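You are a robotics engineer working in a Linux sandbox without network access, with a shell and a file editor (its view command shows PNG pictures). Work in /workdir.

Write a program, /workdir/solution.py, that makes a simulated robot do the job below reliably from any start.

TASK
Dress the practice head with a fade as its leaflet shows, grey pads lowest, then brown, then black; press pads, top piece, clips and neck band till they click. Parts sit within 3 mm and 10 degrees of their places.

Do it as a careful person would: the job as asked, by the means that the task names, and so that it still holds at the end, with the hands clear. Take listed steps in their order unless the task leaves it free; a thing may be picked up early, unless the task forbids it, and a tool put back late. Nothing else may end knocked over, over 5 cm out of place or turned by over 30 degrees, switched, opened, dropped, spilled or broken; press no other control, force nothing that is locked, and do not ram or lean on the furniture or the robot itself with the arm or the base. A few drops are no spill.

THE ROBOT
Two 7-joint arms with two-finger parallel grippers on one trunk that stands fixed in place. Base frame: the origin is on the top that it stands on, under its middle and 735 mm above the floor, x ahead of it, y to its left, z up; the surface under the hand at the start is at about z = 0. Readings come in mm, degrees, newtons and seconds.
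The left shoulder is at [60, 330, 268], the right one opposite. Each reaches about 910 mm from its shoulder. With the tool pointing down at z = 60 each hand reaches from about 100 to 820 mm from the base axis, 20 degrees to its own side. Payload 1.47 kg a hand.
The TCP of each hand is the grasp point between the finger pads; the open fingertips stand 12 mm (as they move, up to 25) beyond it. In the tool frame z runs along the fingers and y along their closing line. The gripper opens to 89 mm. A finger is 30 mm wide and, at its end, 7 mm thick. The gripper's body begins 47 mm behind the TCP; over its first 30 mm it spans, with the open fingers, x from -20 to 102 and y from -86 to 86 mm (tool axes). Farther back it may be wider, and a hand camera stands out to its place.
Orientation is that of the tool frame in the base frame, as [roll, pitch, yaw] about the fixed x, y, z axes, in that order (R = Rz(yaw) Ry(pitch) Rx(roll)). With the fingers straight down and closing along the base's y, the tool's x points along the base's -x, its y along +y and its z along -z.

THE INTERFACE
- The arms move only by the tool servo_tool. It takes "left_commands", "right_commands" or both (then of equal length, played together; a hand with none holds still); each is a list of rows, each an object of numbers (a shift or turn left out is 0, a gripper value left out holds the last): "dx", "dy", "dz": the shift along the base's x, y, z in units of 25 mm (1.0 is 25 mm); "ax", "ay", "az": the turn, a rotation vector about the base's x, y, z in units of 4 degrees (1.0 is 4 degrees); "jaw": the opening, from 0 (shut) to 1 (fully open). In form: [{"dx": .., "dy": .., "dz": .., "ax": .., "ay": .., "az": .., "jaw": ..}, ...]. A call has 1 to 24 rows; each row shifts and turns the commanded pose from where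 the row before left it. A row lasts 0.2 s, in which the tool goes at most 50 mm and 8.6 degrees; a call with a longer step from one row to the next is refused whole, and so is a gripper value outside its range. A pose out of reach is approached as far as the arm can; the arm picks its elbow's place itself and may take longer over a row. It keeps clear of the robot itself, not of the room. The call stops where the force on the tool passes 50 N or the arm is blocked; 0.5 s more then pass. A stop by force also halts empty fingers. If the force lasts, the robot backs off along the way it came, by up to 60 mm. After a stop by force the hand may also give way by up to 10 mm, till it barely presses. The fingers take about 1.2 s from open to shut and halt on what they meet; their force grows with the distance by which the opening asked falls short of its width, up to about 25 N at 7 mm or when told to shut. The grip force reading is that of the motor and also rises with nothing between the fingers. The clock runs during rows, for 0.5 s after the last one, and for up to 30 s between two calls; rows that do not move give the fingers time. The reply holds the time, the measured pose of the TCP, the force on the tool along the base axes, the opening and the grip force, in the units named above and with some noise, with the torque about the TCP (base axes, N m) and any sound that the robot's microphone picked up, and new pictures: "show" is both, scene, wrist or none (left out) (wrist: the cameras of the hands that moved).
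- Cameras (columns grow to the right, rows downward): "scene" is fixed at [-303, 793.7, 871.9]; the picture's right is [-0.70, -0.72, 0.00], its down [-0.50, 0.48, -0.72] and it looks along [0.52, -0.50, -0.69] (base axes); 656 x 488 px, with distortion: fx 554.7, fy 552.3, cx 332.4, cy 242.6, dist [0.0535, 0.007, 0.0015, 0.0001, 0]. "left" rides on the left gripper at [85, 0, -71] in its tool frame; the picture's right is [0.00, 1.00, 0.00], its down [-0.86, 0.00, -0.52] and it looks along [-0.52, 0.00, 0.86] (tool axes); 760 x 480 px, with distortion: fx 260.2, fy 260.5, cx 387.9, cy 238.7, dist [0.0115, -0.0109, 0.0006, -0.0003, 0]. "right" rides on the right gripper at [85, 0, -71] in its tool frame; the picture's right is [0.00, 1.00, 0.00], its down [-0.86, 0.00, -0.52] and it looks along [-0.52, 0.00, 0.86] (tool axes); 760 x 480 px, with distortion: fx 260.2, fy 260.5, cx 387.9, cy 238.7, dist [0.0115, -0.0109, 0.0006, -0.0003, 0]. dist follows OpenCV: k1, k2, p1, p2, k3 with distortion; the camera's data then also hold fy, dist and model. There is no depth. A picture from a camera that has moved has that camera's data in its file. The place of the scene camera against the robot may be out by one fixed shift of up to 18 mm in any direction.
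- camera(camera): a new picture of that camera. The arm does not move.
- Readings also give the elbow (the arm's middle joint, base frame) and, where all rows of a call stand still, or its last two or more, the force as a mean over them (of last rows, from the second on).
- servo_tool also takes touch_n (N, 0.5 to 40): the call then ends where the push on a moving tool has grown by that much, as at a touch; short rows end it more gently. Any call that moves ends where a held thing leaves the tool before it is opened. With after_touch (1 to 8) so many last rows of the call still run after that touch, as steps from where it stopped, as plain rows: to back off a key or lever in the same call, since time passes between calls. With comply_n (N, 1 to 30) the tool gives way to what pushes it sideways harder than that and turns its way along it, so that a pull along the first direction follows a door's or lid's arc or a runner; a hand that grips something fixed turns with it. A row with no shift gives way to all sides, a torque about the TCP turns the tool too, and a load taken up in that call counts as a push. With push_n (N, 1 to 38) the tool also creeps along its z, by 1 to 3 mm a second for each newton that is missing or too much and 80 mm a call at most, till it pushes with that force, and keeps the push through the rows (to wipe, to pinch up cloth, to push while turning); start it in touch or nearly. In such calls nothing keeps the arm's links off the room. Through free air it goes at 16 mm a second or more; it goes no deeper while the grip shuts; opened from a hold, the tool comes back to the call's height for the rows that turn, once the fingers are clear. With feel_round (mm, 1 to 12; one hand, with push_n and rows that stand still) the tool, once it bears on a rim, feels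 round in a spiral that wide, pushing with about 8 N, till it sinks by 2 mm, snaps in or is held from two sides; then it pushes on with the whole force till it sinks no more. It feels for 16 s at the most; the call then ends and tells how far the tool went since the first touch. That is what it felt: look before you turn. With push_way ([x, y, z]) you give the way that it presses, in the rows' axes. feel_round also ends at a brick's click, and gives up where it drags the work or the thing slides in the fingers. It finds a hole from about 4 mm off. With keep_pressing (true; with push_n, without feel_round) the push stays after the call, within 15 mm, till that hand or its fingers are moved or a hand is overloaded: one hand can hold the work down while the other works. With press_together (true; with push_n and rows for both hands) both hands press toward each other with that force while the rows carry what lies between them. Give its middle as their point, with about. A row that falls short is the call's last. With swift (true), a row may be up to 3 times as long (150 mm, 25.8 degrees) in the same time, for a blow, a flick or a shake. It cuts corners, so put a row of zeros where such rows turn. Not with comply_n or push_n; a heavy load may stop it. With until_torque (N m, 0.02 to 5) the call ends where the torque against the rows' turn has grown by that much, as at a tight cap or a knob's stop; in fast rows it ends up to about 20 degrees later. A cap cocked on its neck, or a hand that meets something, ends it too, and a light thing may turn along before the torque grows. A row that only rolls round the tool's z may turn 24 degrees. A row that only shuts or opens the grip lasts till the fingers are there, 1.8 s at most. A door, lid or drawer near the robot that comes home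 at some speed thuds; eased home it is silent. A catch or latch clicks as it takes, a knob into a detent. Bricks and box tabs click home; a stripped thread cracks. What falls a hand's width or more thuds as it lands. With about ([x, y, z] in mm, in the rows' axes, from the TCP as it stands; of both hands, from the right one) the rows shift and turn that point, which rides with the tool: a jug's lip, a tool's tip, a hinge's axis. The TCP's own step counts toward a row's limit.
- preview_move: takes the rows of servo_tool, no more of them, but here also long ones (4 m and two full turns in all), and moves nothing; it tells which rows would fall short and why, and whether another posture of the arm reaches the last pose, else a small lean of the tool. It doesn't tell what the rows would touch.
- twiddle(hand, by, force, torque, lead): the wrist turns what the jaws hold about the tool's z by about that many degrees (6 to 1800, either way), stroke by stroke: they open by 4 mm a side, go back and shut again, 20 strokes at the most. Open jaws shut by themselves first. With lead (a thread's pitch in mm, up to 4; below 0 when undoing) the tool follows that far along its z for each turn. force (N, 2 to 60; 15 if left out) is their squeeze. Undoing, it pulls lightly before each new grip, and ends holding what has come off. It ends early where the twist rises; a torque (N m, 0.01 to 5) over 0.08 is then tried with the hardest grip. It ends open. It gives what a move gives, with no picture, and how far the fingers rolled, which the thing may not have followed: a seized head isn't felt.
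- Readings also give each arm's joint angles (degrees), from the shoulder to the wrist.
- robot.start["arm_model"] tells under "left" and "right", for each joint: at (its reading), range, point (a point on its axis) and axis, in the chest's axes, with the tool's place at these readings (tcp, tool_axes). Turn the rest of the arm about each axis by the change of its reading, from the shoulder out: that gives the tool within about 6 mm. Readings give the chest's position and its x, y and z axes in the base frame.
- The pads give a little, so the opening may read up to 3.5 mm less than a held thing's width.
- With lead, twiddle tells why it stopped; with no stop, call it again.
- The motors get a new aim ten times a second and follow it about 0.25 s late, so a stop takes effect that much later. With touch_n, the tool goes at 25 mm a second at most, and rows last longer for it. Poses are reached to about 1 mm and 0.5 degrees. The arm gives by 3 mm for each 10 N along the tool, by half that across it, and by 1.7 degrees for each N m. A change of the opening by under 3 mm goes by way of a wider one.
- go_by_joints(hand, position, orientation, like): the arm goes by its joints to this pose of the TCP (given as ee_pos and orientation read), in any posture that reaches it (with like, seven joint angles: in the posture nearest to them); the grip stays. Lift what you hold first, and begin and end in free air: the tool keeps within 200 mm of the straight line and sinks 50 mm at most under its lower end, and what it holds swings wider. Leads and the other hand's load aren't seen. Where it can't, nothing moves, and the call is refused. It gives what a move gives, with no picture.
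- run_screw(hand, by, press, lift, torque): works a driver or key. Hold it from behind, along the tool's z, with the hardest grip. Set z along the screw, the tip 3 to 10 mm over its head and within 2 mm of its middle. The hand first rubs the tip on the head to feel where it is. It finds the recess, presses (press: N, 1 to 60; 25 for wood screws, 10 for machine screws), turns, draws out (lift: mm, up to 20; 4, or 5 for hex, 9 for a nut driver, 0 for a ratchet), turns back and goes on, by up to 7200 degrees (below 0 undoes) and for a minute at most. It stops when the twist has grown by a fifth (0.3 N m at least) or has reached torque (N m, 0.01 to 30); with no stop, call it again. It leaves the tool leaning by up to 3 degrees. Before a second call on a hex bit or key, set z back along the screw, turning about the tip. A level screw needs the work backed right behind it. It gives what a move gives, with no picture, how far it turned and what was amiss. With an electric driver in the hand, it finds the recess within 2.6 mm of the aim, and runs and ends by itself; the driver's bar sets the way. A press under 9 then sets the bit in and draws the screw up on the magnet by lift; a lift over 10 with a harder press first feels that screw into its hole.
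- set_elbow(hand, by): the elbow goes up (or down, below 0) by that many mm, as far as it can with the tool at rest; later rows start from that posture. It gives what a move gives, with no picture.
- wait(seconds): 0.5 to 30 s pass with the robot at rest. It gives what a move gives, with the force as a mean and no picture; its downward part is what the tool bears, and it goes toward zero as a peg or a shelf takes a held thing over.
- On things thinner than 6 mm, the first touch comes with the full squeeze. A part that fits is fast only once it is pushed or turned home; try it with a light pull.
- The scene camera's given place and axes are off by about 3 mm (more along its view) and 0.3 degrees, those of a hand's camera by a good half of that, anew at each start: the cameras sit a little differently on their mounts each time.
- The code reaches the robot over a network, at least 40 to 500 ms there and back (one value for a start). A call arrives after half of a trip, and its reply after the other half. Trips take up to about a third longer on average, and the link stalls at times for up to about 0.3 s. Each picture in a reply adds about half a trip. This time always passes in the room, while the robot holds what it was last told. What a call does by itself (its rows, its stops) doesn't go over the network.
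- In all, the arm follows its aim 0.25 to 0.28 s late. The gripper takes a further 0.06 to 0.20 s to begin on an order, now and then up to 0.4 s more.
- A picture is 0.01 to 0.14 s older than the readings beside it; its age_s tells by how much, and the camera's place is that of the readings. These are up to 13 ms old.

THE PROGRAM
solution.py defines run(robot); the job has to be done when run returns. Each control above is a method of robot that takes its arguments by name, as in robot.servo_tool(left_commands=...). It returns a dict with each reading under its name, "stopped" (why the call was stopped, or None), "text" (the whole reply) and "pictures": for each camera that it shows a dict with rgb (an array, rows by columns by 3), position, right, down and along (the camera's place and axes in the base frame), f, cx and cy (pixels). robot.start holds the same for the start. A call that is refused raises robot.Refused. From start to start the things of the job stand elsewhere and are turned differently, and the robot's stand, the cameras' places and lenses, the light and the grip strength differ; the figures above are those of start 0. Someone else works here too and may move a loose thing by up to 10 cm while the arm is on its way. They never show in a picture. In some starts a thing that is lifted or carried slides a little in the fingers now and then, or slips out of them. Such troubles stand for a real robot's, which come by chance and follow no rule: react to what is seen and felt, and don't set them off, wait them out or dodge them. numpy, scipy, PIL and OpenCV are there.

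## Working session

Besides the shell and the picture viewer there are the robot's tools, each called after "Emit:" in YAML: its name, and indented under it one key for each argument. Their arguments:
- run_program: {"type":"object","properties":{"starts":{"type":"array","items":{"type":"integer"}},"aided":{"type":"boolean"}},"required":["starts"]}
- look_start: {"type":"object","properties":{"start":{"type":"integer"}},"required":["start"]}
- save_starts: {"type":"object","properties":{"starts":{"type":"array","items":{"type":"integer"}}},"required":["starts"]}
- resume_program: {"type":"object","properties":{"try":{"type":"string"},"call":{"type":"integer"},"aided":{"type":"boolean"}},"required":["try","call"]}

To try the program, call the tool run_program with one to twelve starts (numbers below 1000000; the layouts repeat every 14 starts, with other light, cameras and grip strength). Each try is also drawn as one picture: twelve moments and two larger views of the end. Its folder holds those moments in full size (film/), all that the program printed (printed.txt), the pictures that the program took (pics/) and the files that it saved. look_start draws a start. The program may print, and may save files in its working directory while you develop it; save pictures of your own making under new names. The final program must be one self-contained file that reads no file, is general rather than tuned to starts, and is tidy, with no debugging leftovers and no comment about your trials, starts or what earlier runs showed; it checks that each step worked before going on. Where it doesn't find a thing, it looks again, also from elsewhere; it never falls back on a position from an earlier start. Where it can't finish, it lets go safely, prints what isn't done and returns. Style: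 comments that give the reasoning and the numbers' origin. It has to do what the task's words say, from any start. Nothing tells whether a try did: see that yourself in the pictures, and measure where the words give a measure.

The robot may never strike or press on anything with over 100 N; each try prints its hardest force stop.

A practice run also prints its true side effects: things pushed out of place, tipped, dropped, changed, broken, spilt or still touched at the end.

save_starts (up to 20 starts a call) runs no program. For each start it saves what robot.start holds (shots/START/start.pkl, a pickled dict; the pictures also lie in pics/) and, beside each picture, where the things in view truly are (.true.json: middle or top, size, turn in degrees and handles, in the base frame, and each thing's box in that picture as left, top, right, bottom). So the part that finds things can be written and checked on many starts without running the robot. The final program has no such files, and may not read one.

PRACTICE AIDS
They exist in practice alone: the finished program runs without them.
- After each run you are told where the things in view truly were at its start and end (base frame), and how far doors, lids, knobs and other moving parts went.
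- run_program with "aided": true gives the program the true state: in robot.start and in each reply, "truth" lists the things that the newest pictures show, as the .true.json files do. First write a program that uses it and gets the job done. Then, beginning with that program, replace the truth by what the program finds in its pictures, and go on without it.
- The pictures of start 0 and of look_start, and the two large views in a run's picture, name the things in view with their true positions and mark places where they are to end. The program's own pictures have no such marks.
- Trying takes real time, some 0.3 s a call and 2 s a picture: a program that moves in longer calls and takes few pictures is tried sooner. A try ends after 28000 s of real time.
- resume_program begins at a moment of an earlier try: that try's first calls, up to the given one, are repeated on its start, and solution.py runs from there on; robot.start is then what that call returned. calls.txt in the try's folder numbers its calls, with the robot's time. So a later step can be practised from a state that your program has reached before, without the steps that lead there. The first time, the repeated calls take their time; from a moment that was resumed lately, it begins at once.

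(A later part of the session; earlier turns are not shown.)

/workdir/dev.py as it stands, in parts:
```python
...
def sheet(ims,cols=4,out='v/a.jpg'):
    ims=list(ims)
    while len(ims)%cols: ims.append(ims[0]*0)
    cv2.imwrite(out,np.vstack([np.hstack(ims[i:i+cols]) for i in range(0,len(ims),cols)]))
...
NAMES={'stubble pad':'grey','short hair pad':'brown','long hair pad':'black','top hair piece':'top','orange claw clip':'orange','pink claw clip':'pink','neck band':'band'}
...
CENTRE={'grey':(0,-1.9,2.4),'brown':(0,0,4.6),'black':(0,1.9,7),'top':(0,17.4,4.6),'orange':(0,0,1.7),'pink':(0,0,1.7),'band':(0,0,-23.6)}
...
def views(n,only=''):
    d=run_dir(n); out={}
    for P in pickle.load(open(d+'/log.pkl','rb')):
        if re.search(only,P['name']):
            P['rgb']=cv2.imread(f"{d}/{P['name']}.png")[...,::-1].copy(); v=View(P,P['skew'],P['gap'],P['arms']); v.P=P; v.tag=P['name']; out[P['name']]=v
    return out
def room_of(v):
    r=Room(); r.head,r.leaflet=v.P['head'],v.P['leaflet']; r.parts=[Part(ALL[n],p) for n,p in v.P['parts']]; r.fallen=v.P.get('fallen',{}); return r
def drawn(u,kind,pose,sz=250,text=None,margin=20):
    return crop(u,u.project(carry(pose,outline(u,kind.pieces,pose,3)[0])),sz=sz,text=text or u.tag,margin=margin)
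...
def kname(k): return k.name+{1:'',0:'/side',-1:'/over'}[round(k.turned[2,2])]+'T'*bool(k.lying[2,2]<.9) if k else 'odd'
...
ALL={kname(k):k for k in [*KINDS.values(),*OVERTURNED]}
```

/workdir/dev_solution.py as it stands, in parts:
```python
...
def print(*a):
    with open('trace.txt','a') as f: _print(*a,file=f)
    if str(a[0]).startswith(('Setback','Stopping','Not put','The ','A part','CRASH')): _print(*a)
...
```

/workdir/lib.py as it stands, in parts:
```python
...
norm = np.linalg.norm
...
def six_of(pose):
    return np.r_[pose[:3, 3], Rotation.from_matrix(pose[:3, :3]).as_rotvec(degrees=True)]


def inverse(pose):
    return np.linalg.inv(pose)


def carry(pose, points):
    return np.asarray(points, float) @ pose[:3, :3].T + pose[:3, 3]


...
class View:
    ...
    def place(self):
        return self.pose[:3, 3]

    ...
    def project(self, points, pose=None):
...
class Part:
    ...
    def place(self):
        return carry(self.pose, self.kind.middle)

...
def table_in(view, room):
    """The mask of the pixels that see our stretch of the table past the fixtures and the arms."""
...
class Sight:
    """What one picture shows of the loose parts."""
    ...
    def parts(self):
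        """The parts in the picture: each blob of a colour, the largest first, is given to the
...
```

```bash
cd /workdir && for d in 025_start23; do echo == $d; grep -n "" runs/$d/trace.txt | grep -v "    push" | sed -n '/band/,$p' | cut -c1-220 | head -50; done; cat src/rec.py
```

```text
== 025_start23
113:band right direct w 26 lean -12 cost 7 merit -24 [ 331.  -436.8   28.3] t 822.9 call 447
114:  seen band [ 329.7 -436.8   28.3] 136 ov 0.86 fit 0.85 lead 1.00 moved 1 0 ERR [-0.3  0.8] 0 453_measure
115:band right direct w 26 lean -12 cost 7 merit -16 [ 329.7 -436.8   28.3] t 834.6 call 453
116:  lost at [430.  160.3 541.9] 0.0 t 852.9
117:Setback: the neck band slipped out of the fingers.
118:    # 464 go_by_joints heard: thud, thud | stopped (right hand): the held thing left the tool; the commanded pose is now the measured one
119:Setback: the right arm stopped: stopped (right hand): the held thing left the tool; the commanded pose is now the measured one.
120:    # 465 go_by_joints heard: thud, thud, thud, thud
121:POSTURE [  70.5   44.2 -140.2  142.8   12.    91.4  136. ] [  76.5   41.3 -144.3  143.     9.1   90.6  140. ]
122:Setback: no neck band is to be seen.
123:POSTURE [ 120.9   52.8 -138.3  146.5   25.1   83.   113.8] [ 126.1   49.2 -141.5  146.7   21.6   80.9  118. ]
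124:Setback: no neck band is to be seen.
125:POSTURE [-127.8   50.3  140.5  148.9  149.8  -75.9 -112.6] [-133.4   46.3  142.4  148.2  152.6  -73.4 -118. ]
126:POSTURE [  77.9   68.2 -141.6  151.7   18.1  104.6  127.8] [  82.5   64.7 -144.   151.8   15.9  103.2  132. ]
127:Setback: no neck band is to be seen.
128:Setback: no neck band is to be seen.
129:Setback: no neck band is to be seen.
130:Setback: no neck band is to be seen.
131:Setback: no neck band is to be seen.
132:Setback: no neck band is to be seen.
133:Stopping: dev.
134:Not put on: neck band.


import pickle,sys,time
np.set_printoptions(precision=1,suppress=True,linewidth=200)
NAMES={'stubble pad':'grey','short hair pad':'brown','long hair pad':'black','top hair piece':'top','orange claw clip':'orange','pink claw clip':'pink','neck band':'band'}
CENTRE={'grey':(0,-1.9,2.4),'brown':(0,0,4.6),'black':(0,1.9,7),'top':(0,17.4,4.6),'orange':(0,0,1.7),'pink':(0,0,1.7),'band':(0,0,-23.6)}
_print=print
def print(*a):
    with open('trace.txt','a') as f: _print(*a,file=f)
    if str(a[0]).startswith(('Setback','Stopping','Not put','The ','A part','CRASH')): _print(*a)
def kname(k): return k.name+{1:'',0:'/side',-1:'/over'}[round(k.turned[2,2])]+'T'*bool(k.lying[2,2]<.9)
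def dev_error(view,p):
    T=[t for t in (view.truth or []) if NAMES.get(t['name'])==p.kind.name]
    if not T: return ''
    c=carry(p.pose@p.kind.turned,CENTRE[p.kind.name]); t=min(T,key=lambda t:norm(t['centre']-c))
    return 'ERR %s %.0f'%(((c-t['centre'])@p.pose[:3,:3])[:2],wrap(heading(p.pose)-t['yaw']))
def st(h,seat,tag):
    if not h.hold: return
    e=six_of(inverse(seat)@h.pose@h.hold.pose)
    print(f'    {tag} p={e[:3]} F={h.force@seat[:3,:3]} gap={h.gap}')
REC=[]
class Recorder:
    def __init__(s,robot): s.robot=robot; s.start=robot.start; s.Refused=robot.Refused; s.log=[]; s.n=0; s.goes=[]; s.meets=[]; REC.append(s)
    def __getattr__(s,name):
        def call(**kw):
            if name=='go_by_joints':
                h=s.job.hands[kw['hand']=='right']; G=dict(hand=h.name,a=h.joints,b=np.array(kw['like'])*h.arm.sign,other=h.other.joints,gap=h.gap,hold=h.hold and h.hold.kind.name,got=None,n=s.n+1); s.goes.append(G)
            try:
                r=getattr(s.robot,name)(**kw); s.n+=1
                if name=='go_by_joints': G.update(got=np.array(r[h.name+'_joint angles'])*h.arm.sign,dt=r['time']-h.time)
                if name=='servo_tool' and 'would meet' in r['text']:
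                    h=s.job.hands['right_commands' in kw]; s.meets.append(dict(hand=h.name,q=np.array(r[h.name+'_joint angles'])*h.arm.sign,other=h.other.joints,gap=r[h.name+'_finger_gap'],why=r['text'].split('would meet')[1][:18]))
            except s.Refused as e: s.n+=1; print('    REFUSED',s.n,name,str(e)[:300],np.round(kw.get('like',0)),np.round(kw.get('position',0))); raise
            ex=' | '.join(x[:200] for x in r.get('text','').split('\n') if x and not x.startswith(('left_','right_','chest','time','left joints','right joints','head pan')) and 'changed by as much as was asked' not in x and x!='heard: snap' and not x.startswith('stops so far'))
            if ex and (name!='camera' or 'heard' in ex): print('    #',s.n,name,ex[:400])
            return r
        return call
    def keep(s,hand,view,reply):
        P=dict(reply['pictures'][hand.name]); f=sys._getframe(2); names=[]
        while f and len(names)<3: names.append(f.f_code.co_name); f=f.f_back
        tag='%03d_%s'%(s.n,names[2] if names[1]=='look_at' else names[1] if s.n else hand.name); room=hand.room
        P.update(name=tag,hand=hand.name,truth=reply.get('truth'),gap=hand.gap,skew=hand.skew,head=room.head,own_head=hand.head,leaflet=room.leaflet,arms=view.arms,parts=[(kname(p.kind),p.pose) for p in room.parts],step=len(s.job.done),fallen=dict(room.fallen),hold=hand.hold and (kname(hand.hold.kind),hand.hold.first,hand.hold.pose,hand.hold.view.tag),joints=[h.joints for h in s.job.hands])
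        cv2.imwrite(tag+'.png',P.pop('rgb')[...,::-1]); s.log.append(P); pickle.dump(s.log,open('log.pkl','wb')); view.truth=reply.get('truth'); view.tag=tag
        return view
_run=run
def run(robot):
    try: _run(robot)
    except Exception:
        import traceback; print('CRASH',traceback.format_exc()[-1200:])
    pickle.dump((REC[-1].goes,REC[-1].meets),open('goes.pkl','wb'))
```

```bash
cd /workdir && grep -n "" runs/025_start25/trace.txt | sed -n '/black/,$p' | grep -v "    push" | cut -c1-220 | head -60; echo; grep -n "" runs/025_start27/trace.txt | sed -n '/^[0-9]*:orange/,$p' | cut -c1-220 | head -40
```

```text
90:black right direct w 48.5 lean 0 cost 0 merit -20 [212.8 209.3  10.3] t 480.8 call 242
91:  seen black [211.9 209.8  10.3] -97 ov 0.85 fit 0.69 lead 0.17 moved 1 1 ERR [-0.6 -1. ] -1 246_measure
92:black right direct w 48.5 lean 0 cost 0 merit -13 [211.9 209.8  10.3] t 488.4 call 246
94:    release p=[-0.8 -0.7  1.7] F=[0.7 1.2 0.3] gap=48.6
96:   home 1.7
97:black right direct w 48.5 lean 0 cost 0 merit -49 [ 223.5 -372.5   10.3] t 527.8 call 267
98:  seen black [ 221.2 -372.2   10.3] -88 ov 0.86 fit 0.61 lead 0.10 moved 2 1 ERR [ 0.2 -0.6] -1 271_measure
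99:black right direct w 48.5 lean 0 cost 0 merit -44 [ 221.2 -372.2   10.3] t 535.9 call 271
100:    REFUSED 282 go_by_joints it found no way there; nothing moved [ 71. -24. -38. 136.  55.  32.  15.] [444.  -8. 341.]
101:    REFUSED 283 go_by_joints it found no way there; nothing moved [ 65. -25. -39. 141.  78.  12.  41.] [ 521. -122.  314.]
102:    # 286 go_by_joints heard: thud | stopped (right hand): the held thing left the tool; the commanded pose is now the measured one
103:  lost at [443.6  -8.2 341. ] 0.0 t 562.7
104:Setback: the black pad slipped out of the fingers.
105:black right RELAY w 48.5 lean -24 cost 14 merit -26 [214.9   9.9  10.3] t 567.1 call 289
106:  seen black [214.8  10.4  10.3] -105 ov 0.82 fit 0.58 lead 0.11 moved 0 2 ERR [ 0.4 -3. ] -1 293_measure
107:black right RELAY w 48.5 lean -24 cost 14 merit -17 [214.8  10.4  10.3] t 574.0 call 293
108:  aside -12.0 [518.7  58.7   4.2  -1.2   0.5 -45. ]
109:  slid [-3.1  2.3 -2.7] 0.16 0.04 2.51 61 304_put_down
110:Setback: the black pad touched something above the table.
111:  aside -9.0 [200.   98.1   4.2  -1.3   0.    0. ]
112:  slid [-3.2  2.3 -1.4] 0.16 0.08 2.7 61 309_put_down
113:black right direct w 48.5 lean 0 cost 0 merit -13 [200.  100.   10.3] t 611.8 call 313
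114:  seen black [198.7  99.4  10.3] -1 ov 0.88 fit 0.67 lead 0.21 moved 1 1 ERR [-0.3  0.5] -1 317_measure
115:black right direct w 48.5 lean 0 cost 0 merit -5 [198.7  99.4  10.3] t 619.4 call 317
117:    release p=[-0.  -1.   0.8] F=[ 0.6  1.1 -1. ] gap=48.4
119:   home 1.9
120:black right direct w 48.5 lean 0 cost 0 merit -14 [520.   60.   10.3] t 664.3 call 340
121:Setback: the black pad didn't show clearly where it was expected.
122:Setback: no black pad is to be seen.
123:Setback: no black pad is to be seen.
124:Setback: no black pad is to be seen.
125:Setback: no black pad is to be seen.
126:black/over right RELAY w 62 lean 0 cost 0 merit -36 [ 437.1 -468.2   10.7] t 1334.8 call 683
127:Setback: the black pad didn't show clearly where it was expected.
128:POSTURE [ -69.5  -60.5   31.5  153.9   46.8   93.2 -116.9] [ -75.2  -63.4   34.1  153.3   49.1   97.4 -120. ]
129:Setback: no black pad is to be seen.
130:POSTURE [-127.1   65.9  141.2  152.7  -27.1   88.2  -94.1] [-131.6   62.5  143.6  152.7  -23.9   86.3  -98. ]
131:Setback: no black pad is to be seen.
132:Setback: no black pad is to be seen.
133:Setback: no black pad is to be seen.
134:Stopping: dev.
135:Not put on: black pad, top piece, orange clip, pink clip, neck band.

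88:orange left direct w 17 lean 24 cost 14 merit -27 [ 109.5 -198.7   14.3] t 683.5 call 361
89:  seen orange [ 110.6 -198.    14.3] 40 ov 0.73 fit 0.94 lead 1.00 moved 1 1 ERR [-0.3  0.3] 1 367_measure
90:orange left direct w 17 lean 24 cost 14 merit -19 [ 110.6 -198.    14.3] t 693.5 call 367
91:  slid [ 3.2 -0.7 -5.8] 0.52 0.38 1.79 5 379_carry_to
92:    push 7.2 0.0N fast 10 [3.1 0.2] [-0.2 -0.7]
93:    push 7.1 2.3N fast 10 [2.9 0.1] [ 2.  -0.8]
94:    push 6.9 4.7N fast 10 [ 2.8 -0.2] [ 2.1 -0.4]
95:    push 7.0 6.2N fast 10 [ 2.6 -0.1] [ 4.1 -0.9]
96:    push 6.8 7.5N fast 10 [ 2.  -0.5] [3.5 1.3]
97:    push 6.9 8.2N fast 10 [ 2.4 -0.4] [ 2.9 -1.1]
98:    push 6.8 10.5N fast 10 [ 1.8 -0.7] [ 4.3 -0.2]
99:    release p=[-0.8 -2.5  3.7] F=[ 0.9 -0.1  3.8] gap=17.0
100:    # 394 servo_tool heard: thud
101:    # 395 servo_tool heard: thud
102:    push -0.5 -0.4N fast 10 [-0.9  0.2] [-0.7 -0.4]
103:   home -6.5
104:  gap 10.1 17
105:Setback: the orange clip didn't snap.
106:POSTURE [127.9 -63.1 -43.8 150.5 -43.3  79.4  38.4] [132.7 -67.3 -45.9 149.9 -46.8  83.3  42. ]
107:Setback: no orange clip is to be seen.
108:POSTURE [  -6.3  -66.4   35.   152.8   48.5  103.8 -129.2] [ -10.7  -69.6   36.6  152.5   50.2  107.3 -132. ]
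109:Setback: no orange clip is to be seen.
110:Setback: no orange clip is to be seen.
111:POSTURE [-112.2   51.5  143.3  150.6  151.1  -76.3  -94.6] [-117.5   48.   144.8  149.9  153.6  -74.1 -100. ]
112:Setback: no orange clip is to be seen.
113:POSTURE [113.2 -60.6 -36.2 152.  -38.6  86.4 107.9] [119.5 -64.6 -39.1 151.3 -42.2  90.7 112. ]
114:Setback: no orange clip is to be seen.
115:Setback: no orange clip is to be seen.
116:Setback: no orange clip is to be seen.
117:Setback: no orange clip is to be seen.
118:POSTURE [-121.4   50.6  145.7  151.3  153.3  -75.3  -92.5] [-127.3   47.1  148.   150.7  156.1  -73.2  -98. ]
119:Setback: no orange clip is to be seen.
120:Stopping: dev.
121:Not put on: orange clip, pink clip, neck band.
```

```bash
cd /workdir && cat dev.py && ls runs/025_start27 | sed -n '/^36/,/^41/p' | tr '\n' ' ' && sed -n '368,402p' runs/025_start27/calls.txt | cut -c1-200
```

```text
from devlib import *
import pickle,time,geo
from scipy.optimize import least_squares
np.set_printoptions(precision=2,suppress=True,linewidth=200)
def outline_ix(view,W,spacing=2.):
    """outline with linear weights on flattened corners"""
    # trick: recover (piece,a,b,share) by tagging
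    flat=view.project(W); origin,far=flat.min((0,1))-3,flat.max((0,1))+3; zoom=4.
    mask=np.zeros(np.ceil((far-origin)*zoom).astype(int)[::-1],np.uint8); edges=[]
    for index,corners in enumerate(flat):
        hull=cv2.convexHull(corners.astype(np.float32),returnPoints=False).ravel()
        cv2.fillConvexPoly(mask,np.round((corners[hull]-origin)*zoom).astype(np.int32),1)
        edges.append(np.c_[np.full(len(hull),index),hull,np.roll(hull,-1)])
    piece,a,b=np.concatenate(edges).T; way=flat[piece,b]-flat[piece,a]; ends=np.cumsum(norm(way,axis=1)); marks=np.arange(spacing/2,ends[-1],spacing); edge=np.searchsorted(ends,marks)
    piece,a,b,way=piece[edge],a[edge],b[edge],way[edge]; length=norm(way,axis=1,keepdims=True); share=1-(ends[edge]-marks)[:,None]/length; normals=way[:,::-1]*[1,-1]/length
    beyond=np.round((flat[piece,a]+share*way-origin)*zoom+1.8*normals).astype(int); free=mask[beyond[:,1],beyond[:,0]]==0
    piece,a,b,share=piece[free],a[free],b[free],share[free]
    return (lambda W:W[piece,a]*(1-share)+W[piece,b]*share),normals[free]
def shapefit(V,model,x,find,spread,Ls=(7,5,4,3,3,3)):
    """model(x,i)->world pieces for view i"""
    x=np.array(x,float); x0=x.copy()
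    for L in Ls:
        O=[]
        for i,v in enumerate(V):
            W=model(x,i); g,n=outline_ix(v,W); uv=v.project(g(W)); t=find(v,uv,n,L); ok=np.isfinite(t)&(sample(v.own_hand(),uv[None],1)[0]==0); O.append((i,v,g,ok,uv+n*t[:,None],n))
        res=lambda d:np.concatenate([((v.project(g(model(x0+d,i)))-q)*n).sum(1)[ok] for i,v,g,ok,q,n in O])
        x=x0+adjust(res,x-x0,np.array(spread,float),L/6)
    print(x,'med',np.median(abs(res(x-x0))).round(2)); return x,O
def crop(v,pts,extra=None,sz=420,gamma=.6,margin=20,text=None):
    c=(pts.min(0)+pts.max(0))/2; S=sz/(np.ptp(pts,axis=0).max()+margin)
    M=np.array([[S,0,sz/2-c[0]*S],[0,S,sz/2-c[1]*S]]); im=cv2.warpAffine(v.rgb[...,::-1].copy(),M,(sz,sz),flags=cv2.INTER_CUBIC); im=(255*(im.clip(0,255)/255)**gamma).astype(np.uint8)
    for u in pts: cv2.circle(im,tuple(np.round(M@[*u,1]).astype(int).tolist()),1 if sz>250 else 0,(0,0,255),-1)
    if extra is not None:
        for u in extra: cv2.circle(im,tuple(np.round(M@[*u,1]).astype(int).tolist()),0,(0,255,0),-1)
    if text: cv2.putText(im,text,(3,12),0,.4,(0,255,255),1)
    return im
def sheet(ims,cols=4,out='v/a.jpg'):
    ims=list(ims)
    while len(ims)%cols: ims.append(ims[0]*0)
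    cv2.imwrite(out,np.vstack([np.hstack(ims[i:i+cols]) for i in range(0,len(ims),cols)]))
def cells(G): return np.array([G[i:i+2,j:j+2].reshape(8,3) for i in range(G.shape[0]-1) for j in range(G.shape[1]-1)])
NAMES={'stubble pad':'grey','short hair pad':'brown','long hair pad':'black','top hair piece':'top','orange claw clip':'orange','pink claw clip':'pink','neck band':'band'}
def truth_part(t):
    k=KINDS[NAMES[t['name']]]; p=turn('z',t['yaw'])@k.lying; c=carry(p,(k.low+k.high)/2)
    return Part(k,shift(t['centre'][0]-c[0],t['centre'][1]-c[1])@p)
def mkview(P,skew=None):
    v=View(P,P['skew'] if skew is None else skew,P['gap']); v.P=P; return v
CENTRE={'grey':(0,-1.9,2.4),'brown':(0,0,4.6),'black':(0,1.9,7),'top':(0,17.4,4.6),'orange':(0,0,1.7),'pink':(0,0,1.7),'band':(0,0,-23.6)}
def truth_part(t):
    k=KINDS[NAMES[t['name']]]; p=turn('z',t['yaw'])@k.lying; c=carry(p,CENTRE[k.name])
    return Part(k,shift(t['centre'][0]-c[0],t['centre'][1]-c[1])@p)
def arms_of(s,gap=88):
    out=[]
    for h in HANDS:
        a=Arm(s,h); c,r=a.balls(np.array(s[h+'_joint angles'])*a.sign,hand_balls(gap)); out.append(np.c_[c[0],r])
    return out
def err(p,truth):
    T=[truth_part(t) for t in truth if NAMES.get(t['name'])==p.kind.name]
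    if not T: return np.full(3,999.)
    t=min(T,key=lambda t:norm(t.pose[:3,3]-p.pose[:3,3])); e=carry(inverse(t.pose),p.pose[:3,3]); a=wrap(heading(p.pose)-heading(t.pose))
    if p.kind.symmetric: a=wrap(2*a)/2
    return np.r_[e[:2],a]
import glob
def run_dir(n): return glob.glob('/workdir/runs/%03d_start%s'%(int(str(n).split('.')[0]),(str(n)+'.*').split('.')[1]))[0]
def views(n,only=''):
    d=run_dir(n); out={}
    for P in pickle.load(open(d+'/log.pkl','rb')):
        if re.search(only,P['name']):
            P['rgb']=cv2.imread(f"{d}/{P['name']}.png")[...,::-1].copy(); v=View(P,P['skew'],P['gap'],P['arms']); v.P=P; v.tag=P['name']; out[P['name']]=v
    return out
def room_of(v):
    r=Room(); r.head,r.leaflet=v.P['head'],v.P['leaflet']; r.parts=[Part(ALL[n],p) for n,p in v.P['parts']]; r.fallen=v.P.get('fallen',{}); return r
def drawn(u,kind,pose,sz=250,text=None,margin=20):
    return crop(u,u.project(carry(pose,outline(u,kind.pieces,pose,3)[0])),sz=sz,text=text or u.tag,margin=margin)
def planners(v,k=0):
    s=pickle.load(open(f'/workdir/shots/{k}/start.pkl','rb')); room=room_of(v); H=[Planner(s,n,room) for n in HANDS]; H[0].other,H[1].other=H[1],H[0]
    for h,q in zip(H,v.P['joints']): h.joints=q; h.head=room.head; h.gap=88
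    return room,H
def tkind(t):
    n=NAMES[t['name']]; a=t.get('tilt',0)
    if a<30: return KINDS[n]
    K=[k for k in OVERTURNED if k.name==n and abs(np.degrees(np.arccos((k.lying@k.turned)[2,2].clip(-1,1)))-a)<15]
    return K[0] if K else None
def kname(k): return k.name+{1:'',0:'/side',-1:'/over'}[round(k.turned[2,2])]+'T'*bool(k.lying[2,2]<.9) if k else 'odd'
def judge(p,truth):
    c=carry(p.pose@p.kind.turned,CENTRE[p.kind.name]); T=[t for t in truth if t['name'] in NAMES]
    if not T: return None,999,0
    t=min(T,key=lambda t:norm((t['centre']-c)[:2])); return tkind(t),norm((t['centre']-c)[:2]),t
ALL={kname(k):k for k in [*KINDS.values(),*OVERTURNED]}
367_measure.png 371_pick_up.png 374_pick_up.png 379_carry_to.png 381_carry_to.png 384_set_on.png 406_scan.png 413_scan.png 368 705.3 s servo_tool
369 705.5 s camera
370 707.5 s servo_tool
371 709.8 s go_by_joints
372 712.2 s go_by_joints
373 713.5 s go_by_joints
374 713.7 s camera
375 715.0 s go_by_joints
376 715.2 s camera
377 716.6 s servo_tool
378 718.7 s servo_tool
379 718.9 s camera
380 720.4 s servo_tool
381 724.9 s servo_tool
382 726.1 s servo_tool
383 727.4 s servo_tool
384 728.7 s servo_tool
385 730.0 s servo_tool
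386 731.3 s servo_tool
387 732.6 s servo_tool
388 734.1 s servo_tool
389 735.4 s servo_tool
390 737.7 s servo_tool
391 739.2 s servo_tool
392 743.2 s servo_tool
393 744.7 s servo_tool
394 746.2 s servo_tool
395 749.7 s servo_tool
396 751.2 s servo_tool
397 752.5 s servo_tool
398 754.4 s servo_tool
399 756.2 s go_by_joints
400 758.1 s servo_tool
401 758.3 s camera
402 761.2 s go_by_joints
```

```bash
cd /workdir && for d in runs/0*; do [ -f $d/trace.txt ] && awk -v d=$d '/^(orange|pink) /{p=1} /^(band|top|grey|brown|black)/{p=0} p&&/push|release|feel|home|slid|snap/{print d": "$0}' $d/trace.txt; done | grep -E "release|slid|home|feel" | sed 's/runs\///' | cut -c1-120
```

```text
011_start2:   slid [ 0.2 -0.4  0.4  1.3  0.2  1.2] 1.19 389_mount
015_start11:     release p=[ 0.2 -0.2  0.2] F=[-0.8  0.3  1. ] gap=16.8
015_start11:     release p=[-0.5  0.4  0.2] F=[-1.2 -0.3  0.7] gap=17.0
015_start3:     release p=[0.  0.6 0.8] F=[ 0.6  3.4 -2.2] gap=16.6
015_start3:     release p=[-0.4 -0.4  0.3] F=[-1.5  1.4 -0.1] gap=16.8
016_start15:   slid [ 0.8 -1.2 -0.1] 0.28 0.25 0.36 8 352_carry_to
016_start15:   slid [0. 0. 0.] 0.3 0.3 0.0 8 355_set_on
016_start15:     release p=[-0.4 -1.  -0.1] F=[ 1.3 -3.1 -0.1] gap=16.9
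016_start15:     release p=[-0.9 -0.2 -0.1] F=[-0.1  0.4  1.3] gap=16.6
016_start5:     release p=[ 0.3 -0.5 -0.2] F=[-1.1 -0.6  0.2] gap=16.7
016_start5:     release p=[-0.4  0.6 -0.2] F=[-1.8  2.7 -0. ] gap=16.6
016_start6:   slid [1.2 3.5 0.9] 0.51 0.15 6.37 16 395_carry_to
016_start6:     release p=[ 0.3  0.1 -0.5] F=[-0.1  0.5  0.6] gap=16.7
016_start6:   slid [ 1.7  0.5 -1.5] 0.39 0.29 4.18 13 424_set_on
016_start6:     release p=[-0.5 -0.9  2.8] F=[-2.1 -1.7  0.1] gap=16.5
016_start7:     release p=[-0.2 -0.9 -0. ] F=[ 0.4 -4.2 -1.1] gap=16.7
016_start7:     release p=[-0.6 -0.3 -0.2] F=[-1.6 -2.5 -0.5] gap=16.8
018_start10:     release p=[-0.1 -0.  -0.4] F=[0.8 1.  0.7] gap=16.9
018_start10:     release p=[-0.4 -0.1 -0.6] F=[-1.   0.7  0.7] gap=17.2
018_start13:     release p=[0.1 0.5 0.3] F=[ 1.4  3.3 -0.5] gap=16.8
018_start13:     release p=[-0.6 -0.   0.5] F=[-1.  -0.4 -0.5] gap=16.9
018_start4:     release p=[ 0.3 -0.2 -0. ] F=[-0.7  2.4  0.7] gap=16.9
018_start4:     release p=[-0.3 -0.3 -0.5] F=[-2.3 -2.  -0.7] gap=17.0
018_start8:   slid [1.  0.2 0.7] 0.47 0.36 1.92 16 391_set_on
018_start8:     release p=[-0.  -1.1 -0.5] F=[-1.2  0.9  1.1] gap=16.8
018_start8:     release p=[-0.2  0.5  0.2] F=[ 0.4  2.3 -0.8] gap=17.2
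018_start9:     release p=[-0.   0.3  0.5] F=[-0.9  0.8  2.6] gap=16.8
018_start9:   slid [ 0.6 -0.6 -2.7] 0.32 0.28 1.64 17 425_set_on
018_start9:     release p=[-0.5 -0.   0.5] F=[-1.  -0.4  0.4] gap=16.5
020_start10:     release p=[ 0.3 -0.3 -0.4] F=[0.  0.6 1.1] gap=16.8
020_start10:     release p=[-0.3 -0.4  0.1] F=[0.  0.3 0.9] gap=17.3
020_start12:     release p=[ 0.3 -0.1 -0.2] F=[-0.6  0.9 -0.3] gap=17.0
020_start12:     release p=[-1.1  0.   1.3] F=[-1.7  0.   0.8] gap=16.9
022_start17:   slid [ 1.4  3.2 -0.2] 0.34 0.15 6.7 11 546_put_down
022_start17:   slid [1.5 0.3 0.8] 0.57 0.09 3.01 5 569_carry_to
022_start17:   slid [2.5 1.3 2.5] 0.53 -0.33 3.49 5 572_set_on
022_start17:     release p=[0.3 1.1 3.1] F=[ 0.   2.1 -0. ] gap=16.5
022_start17:     release p=[-0.3  0.4 -0.1] F=[-0.  -0.  -0.3] gap=16.7
024_start16:   slid [2.3 1.6 0.6] 0.38 0.36 6.1 11 687_put_down
025_start21:     release p=[ 0.4 -0.4 -0.5] F=[-0.3  0.4  1. ] gap=16.6
025_start21:     release p=[-0.2 -0.1 -0.7] F=[-1.7  2.3 -1.4] gap=16.7
025_start23:     release p=[0.6 1.1 0.7] F=[ 1.7  2.3 -0.8] gap=16.8
025_start23:   slid [ 1.3 -0.5 -3.2] 0.42 0.4 2.98 18 443_set_on
025_start23:     release p=[-0.3 -0.7  0.4] F=[-0.2 -0.6 -0.2] gap=17.2
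025_start27:   slid [ 3.2 -0.7 -5.8] 0.52 0.38 1.79 5 379_carry_to
025_start27:     release p=[-0.8 -2.5  3.7] F=[ 0.9 -0.1  3.8] gap=17.0
025_start27:    home -6.5
```

```bash
cd /workdir && cat > t_held.py <<'E'
from dev import *
import sys
run=sys.argv[1]; V=views(run,'|'.join('^'+a+'_' for a in sys.argv[2:])); ims=[]
for v in V.values():
    h=v.P['hold']
    if h: ims.append(drawn(v,ALL[h[0]],v.tool@h[2],sz=400,margin=70))
    else:
        nxt=[u for u in V.values() if u.P['hold']][0].P['hold']
        ims.append(drawn(v,ALL[nxt[0]],V[nxt[3]].tool@nxt[1],sz=400,margin=70))
    T=[t for t in v.P['truth'] if NAMES.get(t['name'])==(h or nxt)[0].split('/')[0]]
    for t in T:
        c=carry(inverse(v.tool),t['centre'])
        if norm(c)<120: print(v.tag,'true in tool',c,'tilt',t.get('tilt'),'yaw',t['yaw'], 'est',h and carry(h[2]@ALL[h[0]].turned,CENTRE[ALL[h[0]].name]), 'esttilt',h and np.degrees(np.arccos((v.tool@h[2])[2,2])).round(1))
sheet(ims,3)
E
python3 t_held.py 25.27 371 374 379 381 384
```

```text
371_pick_up true in tool [-4.97 -1.18 70.76] tilt 0 yaw 39.0 est None esttilt None
374_pick_up true in tool [-6.48 -0.6  20.42] tilt 0 yaw 40.0 est None esttilt None
379_carry_to true in tool [-6.67 -0.12 19.42] tilt 42 yaw 90.0 est [-7.45 -0.   20.74] esttilt 41.6
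381_carry_to true in tool [-6.5   0.47 19.63] tilt 36 yaw 90.0 est [-4.18 -0.   19.29] esttilt 41.7
384_set_on true in tool [-6.79  0.34 19.62] tilt 36 yaw 90.0 est [-4.18 -0.   19.29] esttilt 41.7
```

View /workdir/v/a.jpg

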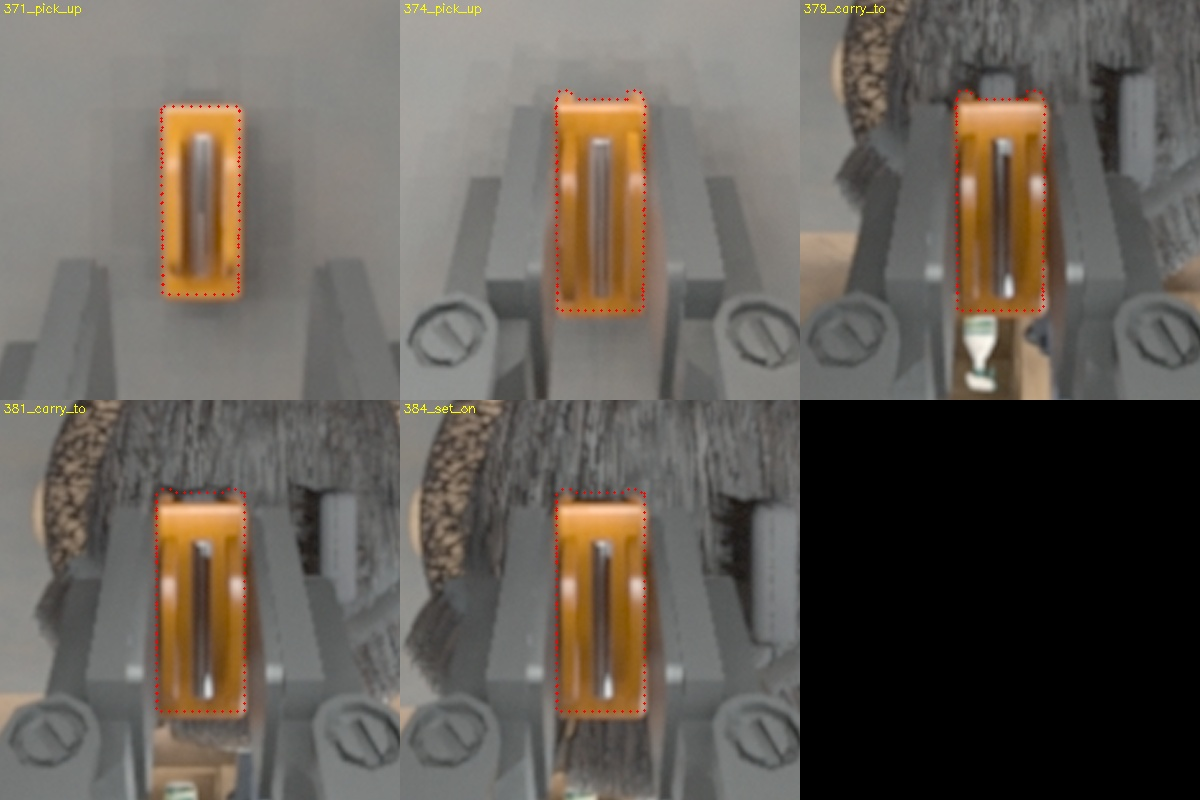

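```bash
cd /workdir && cat t_like.py; python3 - <<'E'
from dev import *
V=views('25.25','scan|measure')
for v in V.values():
    if int(v.tag.split('_')[0])<285: continue
    px=v.project(np.array([521,-192,15.]))
    T=[t for t in v.P['truth'] if t['name']=='long hair pad' and norm(np.array(t['centre'])-[521,-192,15])<30]
    if 0<px[0]<760 and 0<px[1]<480: print(v.tag,v.place.round(),px.round(),[(t['centre'],t.get('tilt')) for t in T], table_in(v,room_of(v))[int(px[1]),int(px[0])])
print(six_of(v.P['leaflet']),six_of(v.P['head']))
E
```

```text
from dev import *
import sys
ims=[]
for a in sys.argv[1:]:
    r,n=a.split(':'); v=list(views(r,'^'+n).values())[0]; room=room_of(v); S=Sight(v,room); L=S.likeness
    im=(255*(v.rgb[...,::-1]/255)**.6*(.7+.3*S.open[...,None])).astype(np.uint8).copy()
    lk=sum(L[c][...,None]*np.array(x) for c,x in dict(grey=(200,200,200),brown=(20,80,160),black=(0,130,0),band=(255,0,0),orange=(0,165,255),pink=(200,0,255)).items())+40*S.open[...,None]+sum(L[c+' back'] for c in ROWS)[...,None]*np.array([120,120,0]); lk=lk.clip(0,255).astype(np.uint8)
    for p in room.parts:
        c,_=cv2.findContours(v.shadow(p.pieces,1),cv2.RETR_LIST,cv2.CHAIN_APPROX_NONE); cv2.drawContours(lk,c,-1,(0,0,255),1)
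    ims.append(cv2.resize(np.vstack([im,lk]),None,fx=.5,fy=.5,interpolation=cv2.INTER_AREA) if 'pick' not in v.tag else np.vstack([im[70:370,200:580],lk[70:370,200:580]]))
h=max(i.shape[0] for i in ims); sheet([np.pad(i,((0,h-len(i)),(0,0),(0,0))) for i in ims],min(4,len(ims)))
289_scan [488. 115. 304.] [482. 337.] [([521.0, -192.0, 15.0], 180)] False
293_measure [203.  89. 195.] [624. 442.] [([521.0, -192.0, 15.0], 180)] False
343_measure [497.  83. 208.] [179. 447.] [([521.0, -192.0, 15.0], 180)] False
351_scan [564. 182. 313.] [443. 375.] [([521.0, -192.0, 15.0], 180)] False
354_scan [581. 147. 313.] [426. 365.] [([521.0, -192.0, 15.0], 180)] False
357_scan [360. 147. 313.] [572. 327.] [([521.0, -192.0, 15.0], 180)] False
364_scan [595.  -4. 293.] [384. 262.] [([521.0, -192.0, 15.0], 180)] False
369_scan [ 417. -380.  239.] [202. 159.] [([521.0, -192.0, 15.0], 180)] False
375_scan [580. 338. 313.] [457. 436.] [([521.0, -192.0, 15.0], 180)] False
378_scan [361. 338. 313.] [581. 407.] [([521.0, -192.0, 15.0], 180)] False
381_scan [140. 148. 313.] [734. 281.] [([521.0, -192.0, 15.0], 180)] False
386_scan [ 361. -232.  314.] [536.  19.] [([521.0, -192.0, 15.0], 180)] False
392_scan [142. -40. 314.] [754. 143.] [([521.0, -192.0, 15.0], 180)] False
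410_scan [361. 528. 313.] [586. 466.] [([521.0, -192.0, 15.0], 180)] False
421_scan [155. 567. 292.] [673. 409.] [([521.0, -192.0, 15.0], 180)] False
435_scan [480.  93. 335.] [245. 359.] [([521.0, -192.0, 15.0], 180)] False
438_scan [496.  59. 336.] [254. 335.] [([521.0, -192.0, 15.0], 180)] False
442_scan [277.  60. 335.] [364. 445.] [([521.0, -192.0, 15.0], 180)] False
449_scan [521.   7. 293.] [373. 258.] [([521.0, -192.0, 15.0], 180)] False
453_scan [ 336. -402.  239.] [208. 214.] [([521.0, -192.0, 15.0], 180)] False
458_scan [496. 249. 336.] [159. 418.] [([521.0, -192.0, 15.0], 180)] False
469_scan [ 275. -319.  337.] [586. 280.] [([521.0, -192.0, 15.0], 180)] False
497_scan [ 82. 576. 292.] [536. 458.] [([521.0, -192.0, 15.0], 180)] False
502_scan [ 275. -509.  337.] [714. 184.] [([521.0, -192.0, 15.0], 180)] False
510_scan [408.  -5. 313.] [181. 132.] [([521.0, -192.0, 15.0], 180)] False
513_scan [425. -40. 313.] [218. 135.] [([521.0, -192.0, 15.0], 180)] False
517_scan [191.  59. 313.] [292. 384.] [([521.0, -192.0, 15.0], 180)] False
523_scan [451. -15. 293.] [366. 251.] [([521.0, -192.0, 15.0], 180)] False
529_scan [ 253. -394.  240.] [233. 254.] [([521.0, -192.0, 15.0], 180)] False
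536_scan [425. 150. 313.] [31. 34.] [([521.0, -192.0, 15.0], 180)] False
540_scan [205. 151. 313.] [ 20. 219.] [([521.0, -192.0, 15.0], 180)] False
548_scan [ 202. -418.  314.] [411. 385.] [([521.0, -192.0, 15.0], 180)] False
552_scan [ -30. -130.  314.] [430. 446.] [([521.0, -192.0, 15.0], 180)] False
573_scan [  33. -584.  239.] [201. 332.] [([521.0, -192.0, 15.0], 180)] False
578_scan [ 12. 553. 293.] [413. 472.] [([521.0, -192.0, 15.0], 180)] False
583_scan [ 202. -609.  315.] [501. 422.] [([521.0, -192.0, 15.0], 180)] False
591_scan [530.   8. 336.] [428.  15.] [([521.0, -192.0, 15.0], 180)] False
594_scan [547. -26. 336.] [436.  52.] [([521.0, -192.0, 15.0], 180)] False
598_scan [369.  35. 336.] [605. 100.] [([521.0, -192.0, 15.0], 180)] False
606_scan [507.   4. 293.] [372. 257.] [([521.0, -192.0, 15.0], 180)] False
611_scan [ 357. -399.  240.] [205. 202.] [([521.0, -192.0, 15.0], 180)] False
629_scan [ 325. -407.  337.] [213. 333.] [([521.0, -192.0, 15.0], 180)] False
635_scan [ 104. -216.  337.] [ 47. 158.] [([521.0, -192.0, 15.0], 180)] False
654_scan [ 136. -589.  240.] [ 91. 279.] [([521.0, -192.0, 15.0], 180)] False
664_scan [ 324. -597.  337.] [204. 451.] [([521.0, -192.0, 15.0], 180)] False
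668_scan [ 104. -596.  337.] [ 59. 424.] [([521.0, -192.0, 15.0], 180)] False
675_scan [648.  38. 313.] [599. 207.] [([521.0, -192.0, 15.0], 180)] False
680_scan [642. 101. 313.] [505. 328.] [([521.0, -192.0, 15.0], 180)] False
683_scan [422. 101. 312.] [638. 208.] [([521.0, -192.0, 15.0], 180)] False
697_scan [562.  71. 335.] [458. 382.] [([521.0, -192.0, 15.0], 180)] False
700_scan [342.  72. 336.] [608. 306.] [([521.0, -192.0, 15.0], 180)] False
707_scan [622. -16. 293.] [388. 262.] [([521.0, -192.0, 15.0], 180)] False
712_scan [ 523. -282.  239.] [281.  60.] [([521.0, -192.0, 15.0], 180)] False
721_scan [343. 263. 335.] [657. 416.] [([521.0, -192.0, 15.0], 180)] False
729_scan [ 343. -307.  337.] [475.  24.] [([521.0, -192.0, 15.0], 180)] False
758_scan [181. 555. 292.] [736. 378.] [([521.0, -192.0, 15.0], 180)] False
769_scan [ 354. -368.  315.] [623. 100.] [([521.0, -192.0, 15.0], 180)] False
774_scan [452. 125. 313.] [285. 339.] [([521.0, -192.0, 15.0], 180)] False
777_scan [233. 124. 313.] [396. 403.] [([521.0, -192.0, 15.0], 180)] False
784_scan [551.   7. 293.] [378. 260.] [([521.0, -192.0, 15.0], 180)] False
791_scan [ 295. -401.  239.] [218. 235.] [([521.0, -192.0, 15.0], 180)] False
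798_scan [454. 315. 313.] [227. 404.] [([521.0, -192.0, 15.0], 180)] False
801_scan [233. 315. 313.] [333. 454.] [([521.0, -192.0, 15.0], 180)] False
804_scan [107. 156. 313.] [676. 349.] [([521.0, -192.0, 15.0], 180)] False
810_scan [ 232. -253.  314.] [592. 246.] [([521.0, -192.0, 15.0], 180)] False
813_scan [ 12. -63. 314.] [567. 398.] [([521.0, -192.0, 15.0], 180)] False
826_scan [454. 505. 313.] [182. 454.] [([521.0, -192.0, 15.0], 180)] False
841_scan [-13. 537. 292.] [365. 472.] [([521.0, -192.0, 15.0], 180)] False
846_scan [ 232. -443.  314.] [743. 124.] [([521.0, -192.0, 15.0], 180)] False
855_scan [ 387. -486.  337.] [557. 366.] [([521.0, -192.0, 15.0], 180)] False
862_scan [487.   8. 335.] [220. 166.] [([521.0, -192.0, 15.0], 180)] False
866_scan [268.   7. 335.] [179. 327.] [([521.0, -192.0, 15.0], 180)] False
873_scan [478.  -3. 294.] [369. 254.] [([521.0, -192.0, 15.0], 180)] False
877_scan [ 215. -380.  239.] [248. 270.] [([521.0, -192.0, 15.0], 180)] False
883_scan [489. 198. 335.] [ 65. 109.] [([521.0, -192.0, 15.0], 180)] False
886_scan [268. 198. 335.] [ 39. 278.] [([521.0, -192.0, 15.0], 180)] False
897_scan [ 266. -372.  337.] [445. 414.] [([521.0, -192.0, 15.0], 180)] False
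918_scan [  -5. -570.  239.] [239. 345.] [([521.0, -192.0, 15.0], 180)] False
925_scan [ 38. 566. 292.] [461. 470.] [([521.0, -192.0, 15.0], 180)] False
930_scan [ 265. -562.  337.] [566. 454.] [([521.0, -192.0, 15.0], 180)] False
936_scan [ 437. -599.  315.] [337. 393.] [([521.0, -192.0, 15.0], 180)] False
941_scan [ 537. -104.  313.] [405.  23.] [([521.0, -192.0, 15.0], 180)] False
945_scan [446.  27. 313.] [618.  42.] [([521.0, -192.0, 15.0], 180)] False
952_scan [536.   7. 293.] [376. 259.] [([521.0, -192.0, 15.0], 180)] False
956_scan [ 316. -402.  239.] [213. 225.] [([521.0, -192.0, 15.0], 180)] False
973_scan [ 316. -484.  314.] [250. 338.] [([521.0, -192.0, 15.0], 180)] False
1001_scan [  95. -592.  239.] [139. 307.] [([521.0, -192.0, 15.0], 180)] False
1011_scan [ 315. -674.  314.] [271. 421.] [([521.0, -192.0, 15.0], 180)] False
1014_scan [  95. -674.  314.] [150. 421.] [([521.0, -192.0, 15.0], 180)] False
[ 462.23 -389.83    0.      0.      0.     -0.11] [ 326.23 -103.83    0.41    0.      0.     -0.11]
```

```bash
cd /workdir && python3 - <<'E'
from dev import *
V=views('25.25','^(289|364|449|707|712|343)_')
ims=[]
for v in V.values():
    im=(255*(v.rgb[...,::-1]/255)**.7).astype(np.uint8).copy(); px=v.project(np.array([521,-192,15.]))
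    cv2.circle(im,tuple(px.round().astype(int).tolist()),25,(0,0,255),1); cv2.putText(im,v.tag,(5,20),0,.7,(0,255,255),2)
    ims.append(cv2.resize(im,None,fx=.65,fy=.65,interpolation=cv2.INTER_AREA))
sheet(ims,3)
E
```

```text
(no output)
```

View /workdir/v/a.jpg

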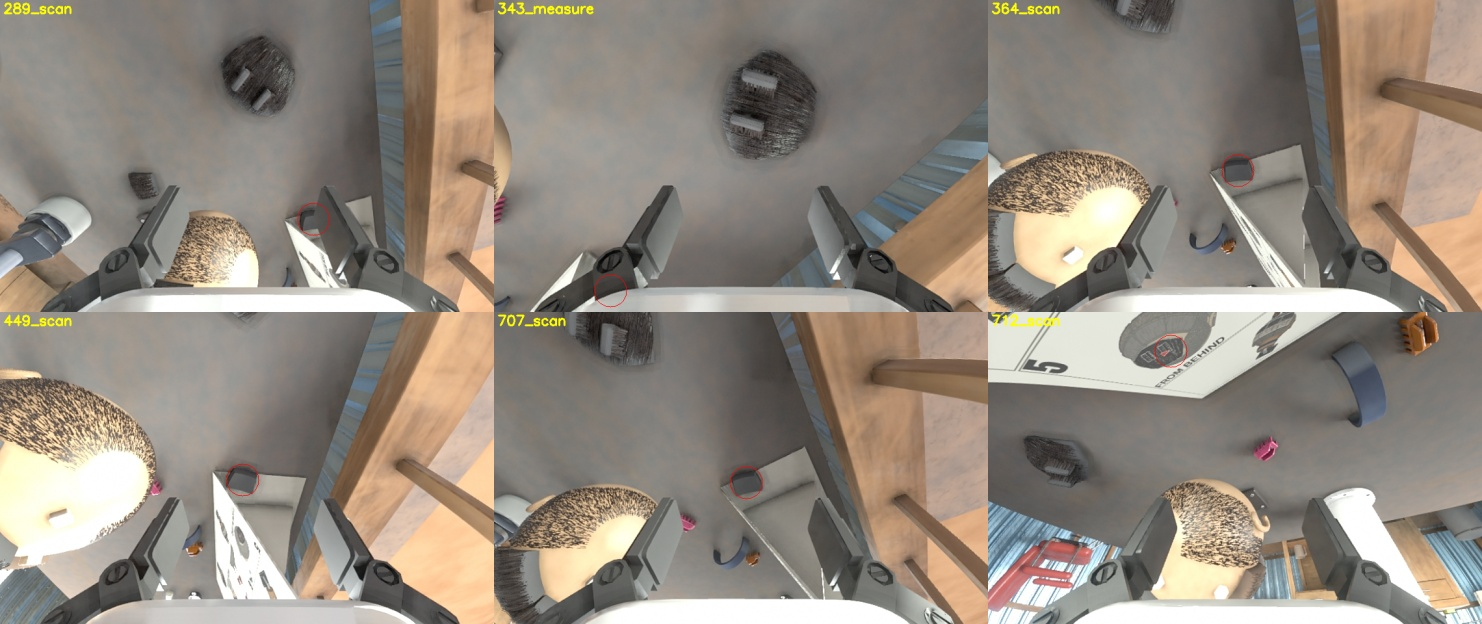

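```bash
cd /workdir && python3 - <<'E'
from dev import *
V=views('25.25','')
last=None
for v in V.values():
    if int(v.tag.split('_')[0])>345: break
    s=[(n,p[:2,3].round().tolist()) for n,p in v.P['parts'] if norm(p[:2,3]-[501,116])<80]
    if s!=last: print(v.tag,s)
    last=s
print([t for t in V if int(t.split('_')[0])<320])
v=V['289_scan']; room=room_of(v); S=Sight(v,room)
for p in S.parts(): print(kname(p.kind),p.place,p.overlap,p.trust)
E
python3 t_like.py 25.25:289 25.25:343
```

```text
000_left []
030_measure [('top', [488.0, 108.0])]
293_measure [('top', [489.0, 108.0])]
298_pick_up []
309_put_down [('black', [519.0, 59.0])]
['000_left', '000_right', '004_calibrate', '006_calibrate', '008_calibrate', '010_calibrate', '017_calibrate', '019_calibrate', '021_calibrate', '023_calibrate', '030_measure', '034_pick_up', '037_pick_up', '045_carry_to', '048_set_on', '071_measure', '076_pick_up', '079_pick_up', '083_carry_to', '086_set_on', '104_measure', '108_pick_up', '111_pick_up', '119_put_down', '126_measure', '130_pick_up', '133_pick_up', '139_carry_to', '142_set_on', '160_measure', '164_pick_up', '167_pick_up', '170_carry_to', '173_set_on', '184_measure', '188_pick_up', '191_pick_up', '194_carry_to', '197_set_on', '214_measure', '219_pick_up', '222_pick_up', '229_carry_to', '232_set_on', '246_measure', '250_pick_up', '253_pick_up', '256_carry_to', '259_set_on', '271_measure', '276_pick_up', '279_pick_up', '289_scan', '293_measure', '298_pick_up', '301_pick_up', '304_put_down', '309_put_down', '317_measure']
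top [501.1  115.11  23.65] 0.8877784609794617 0.9541055016173446
black [220.34  10.1   10.32] 0.8485509157180786 0.9008314044239898
```

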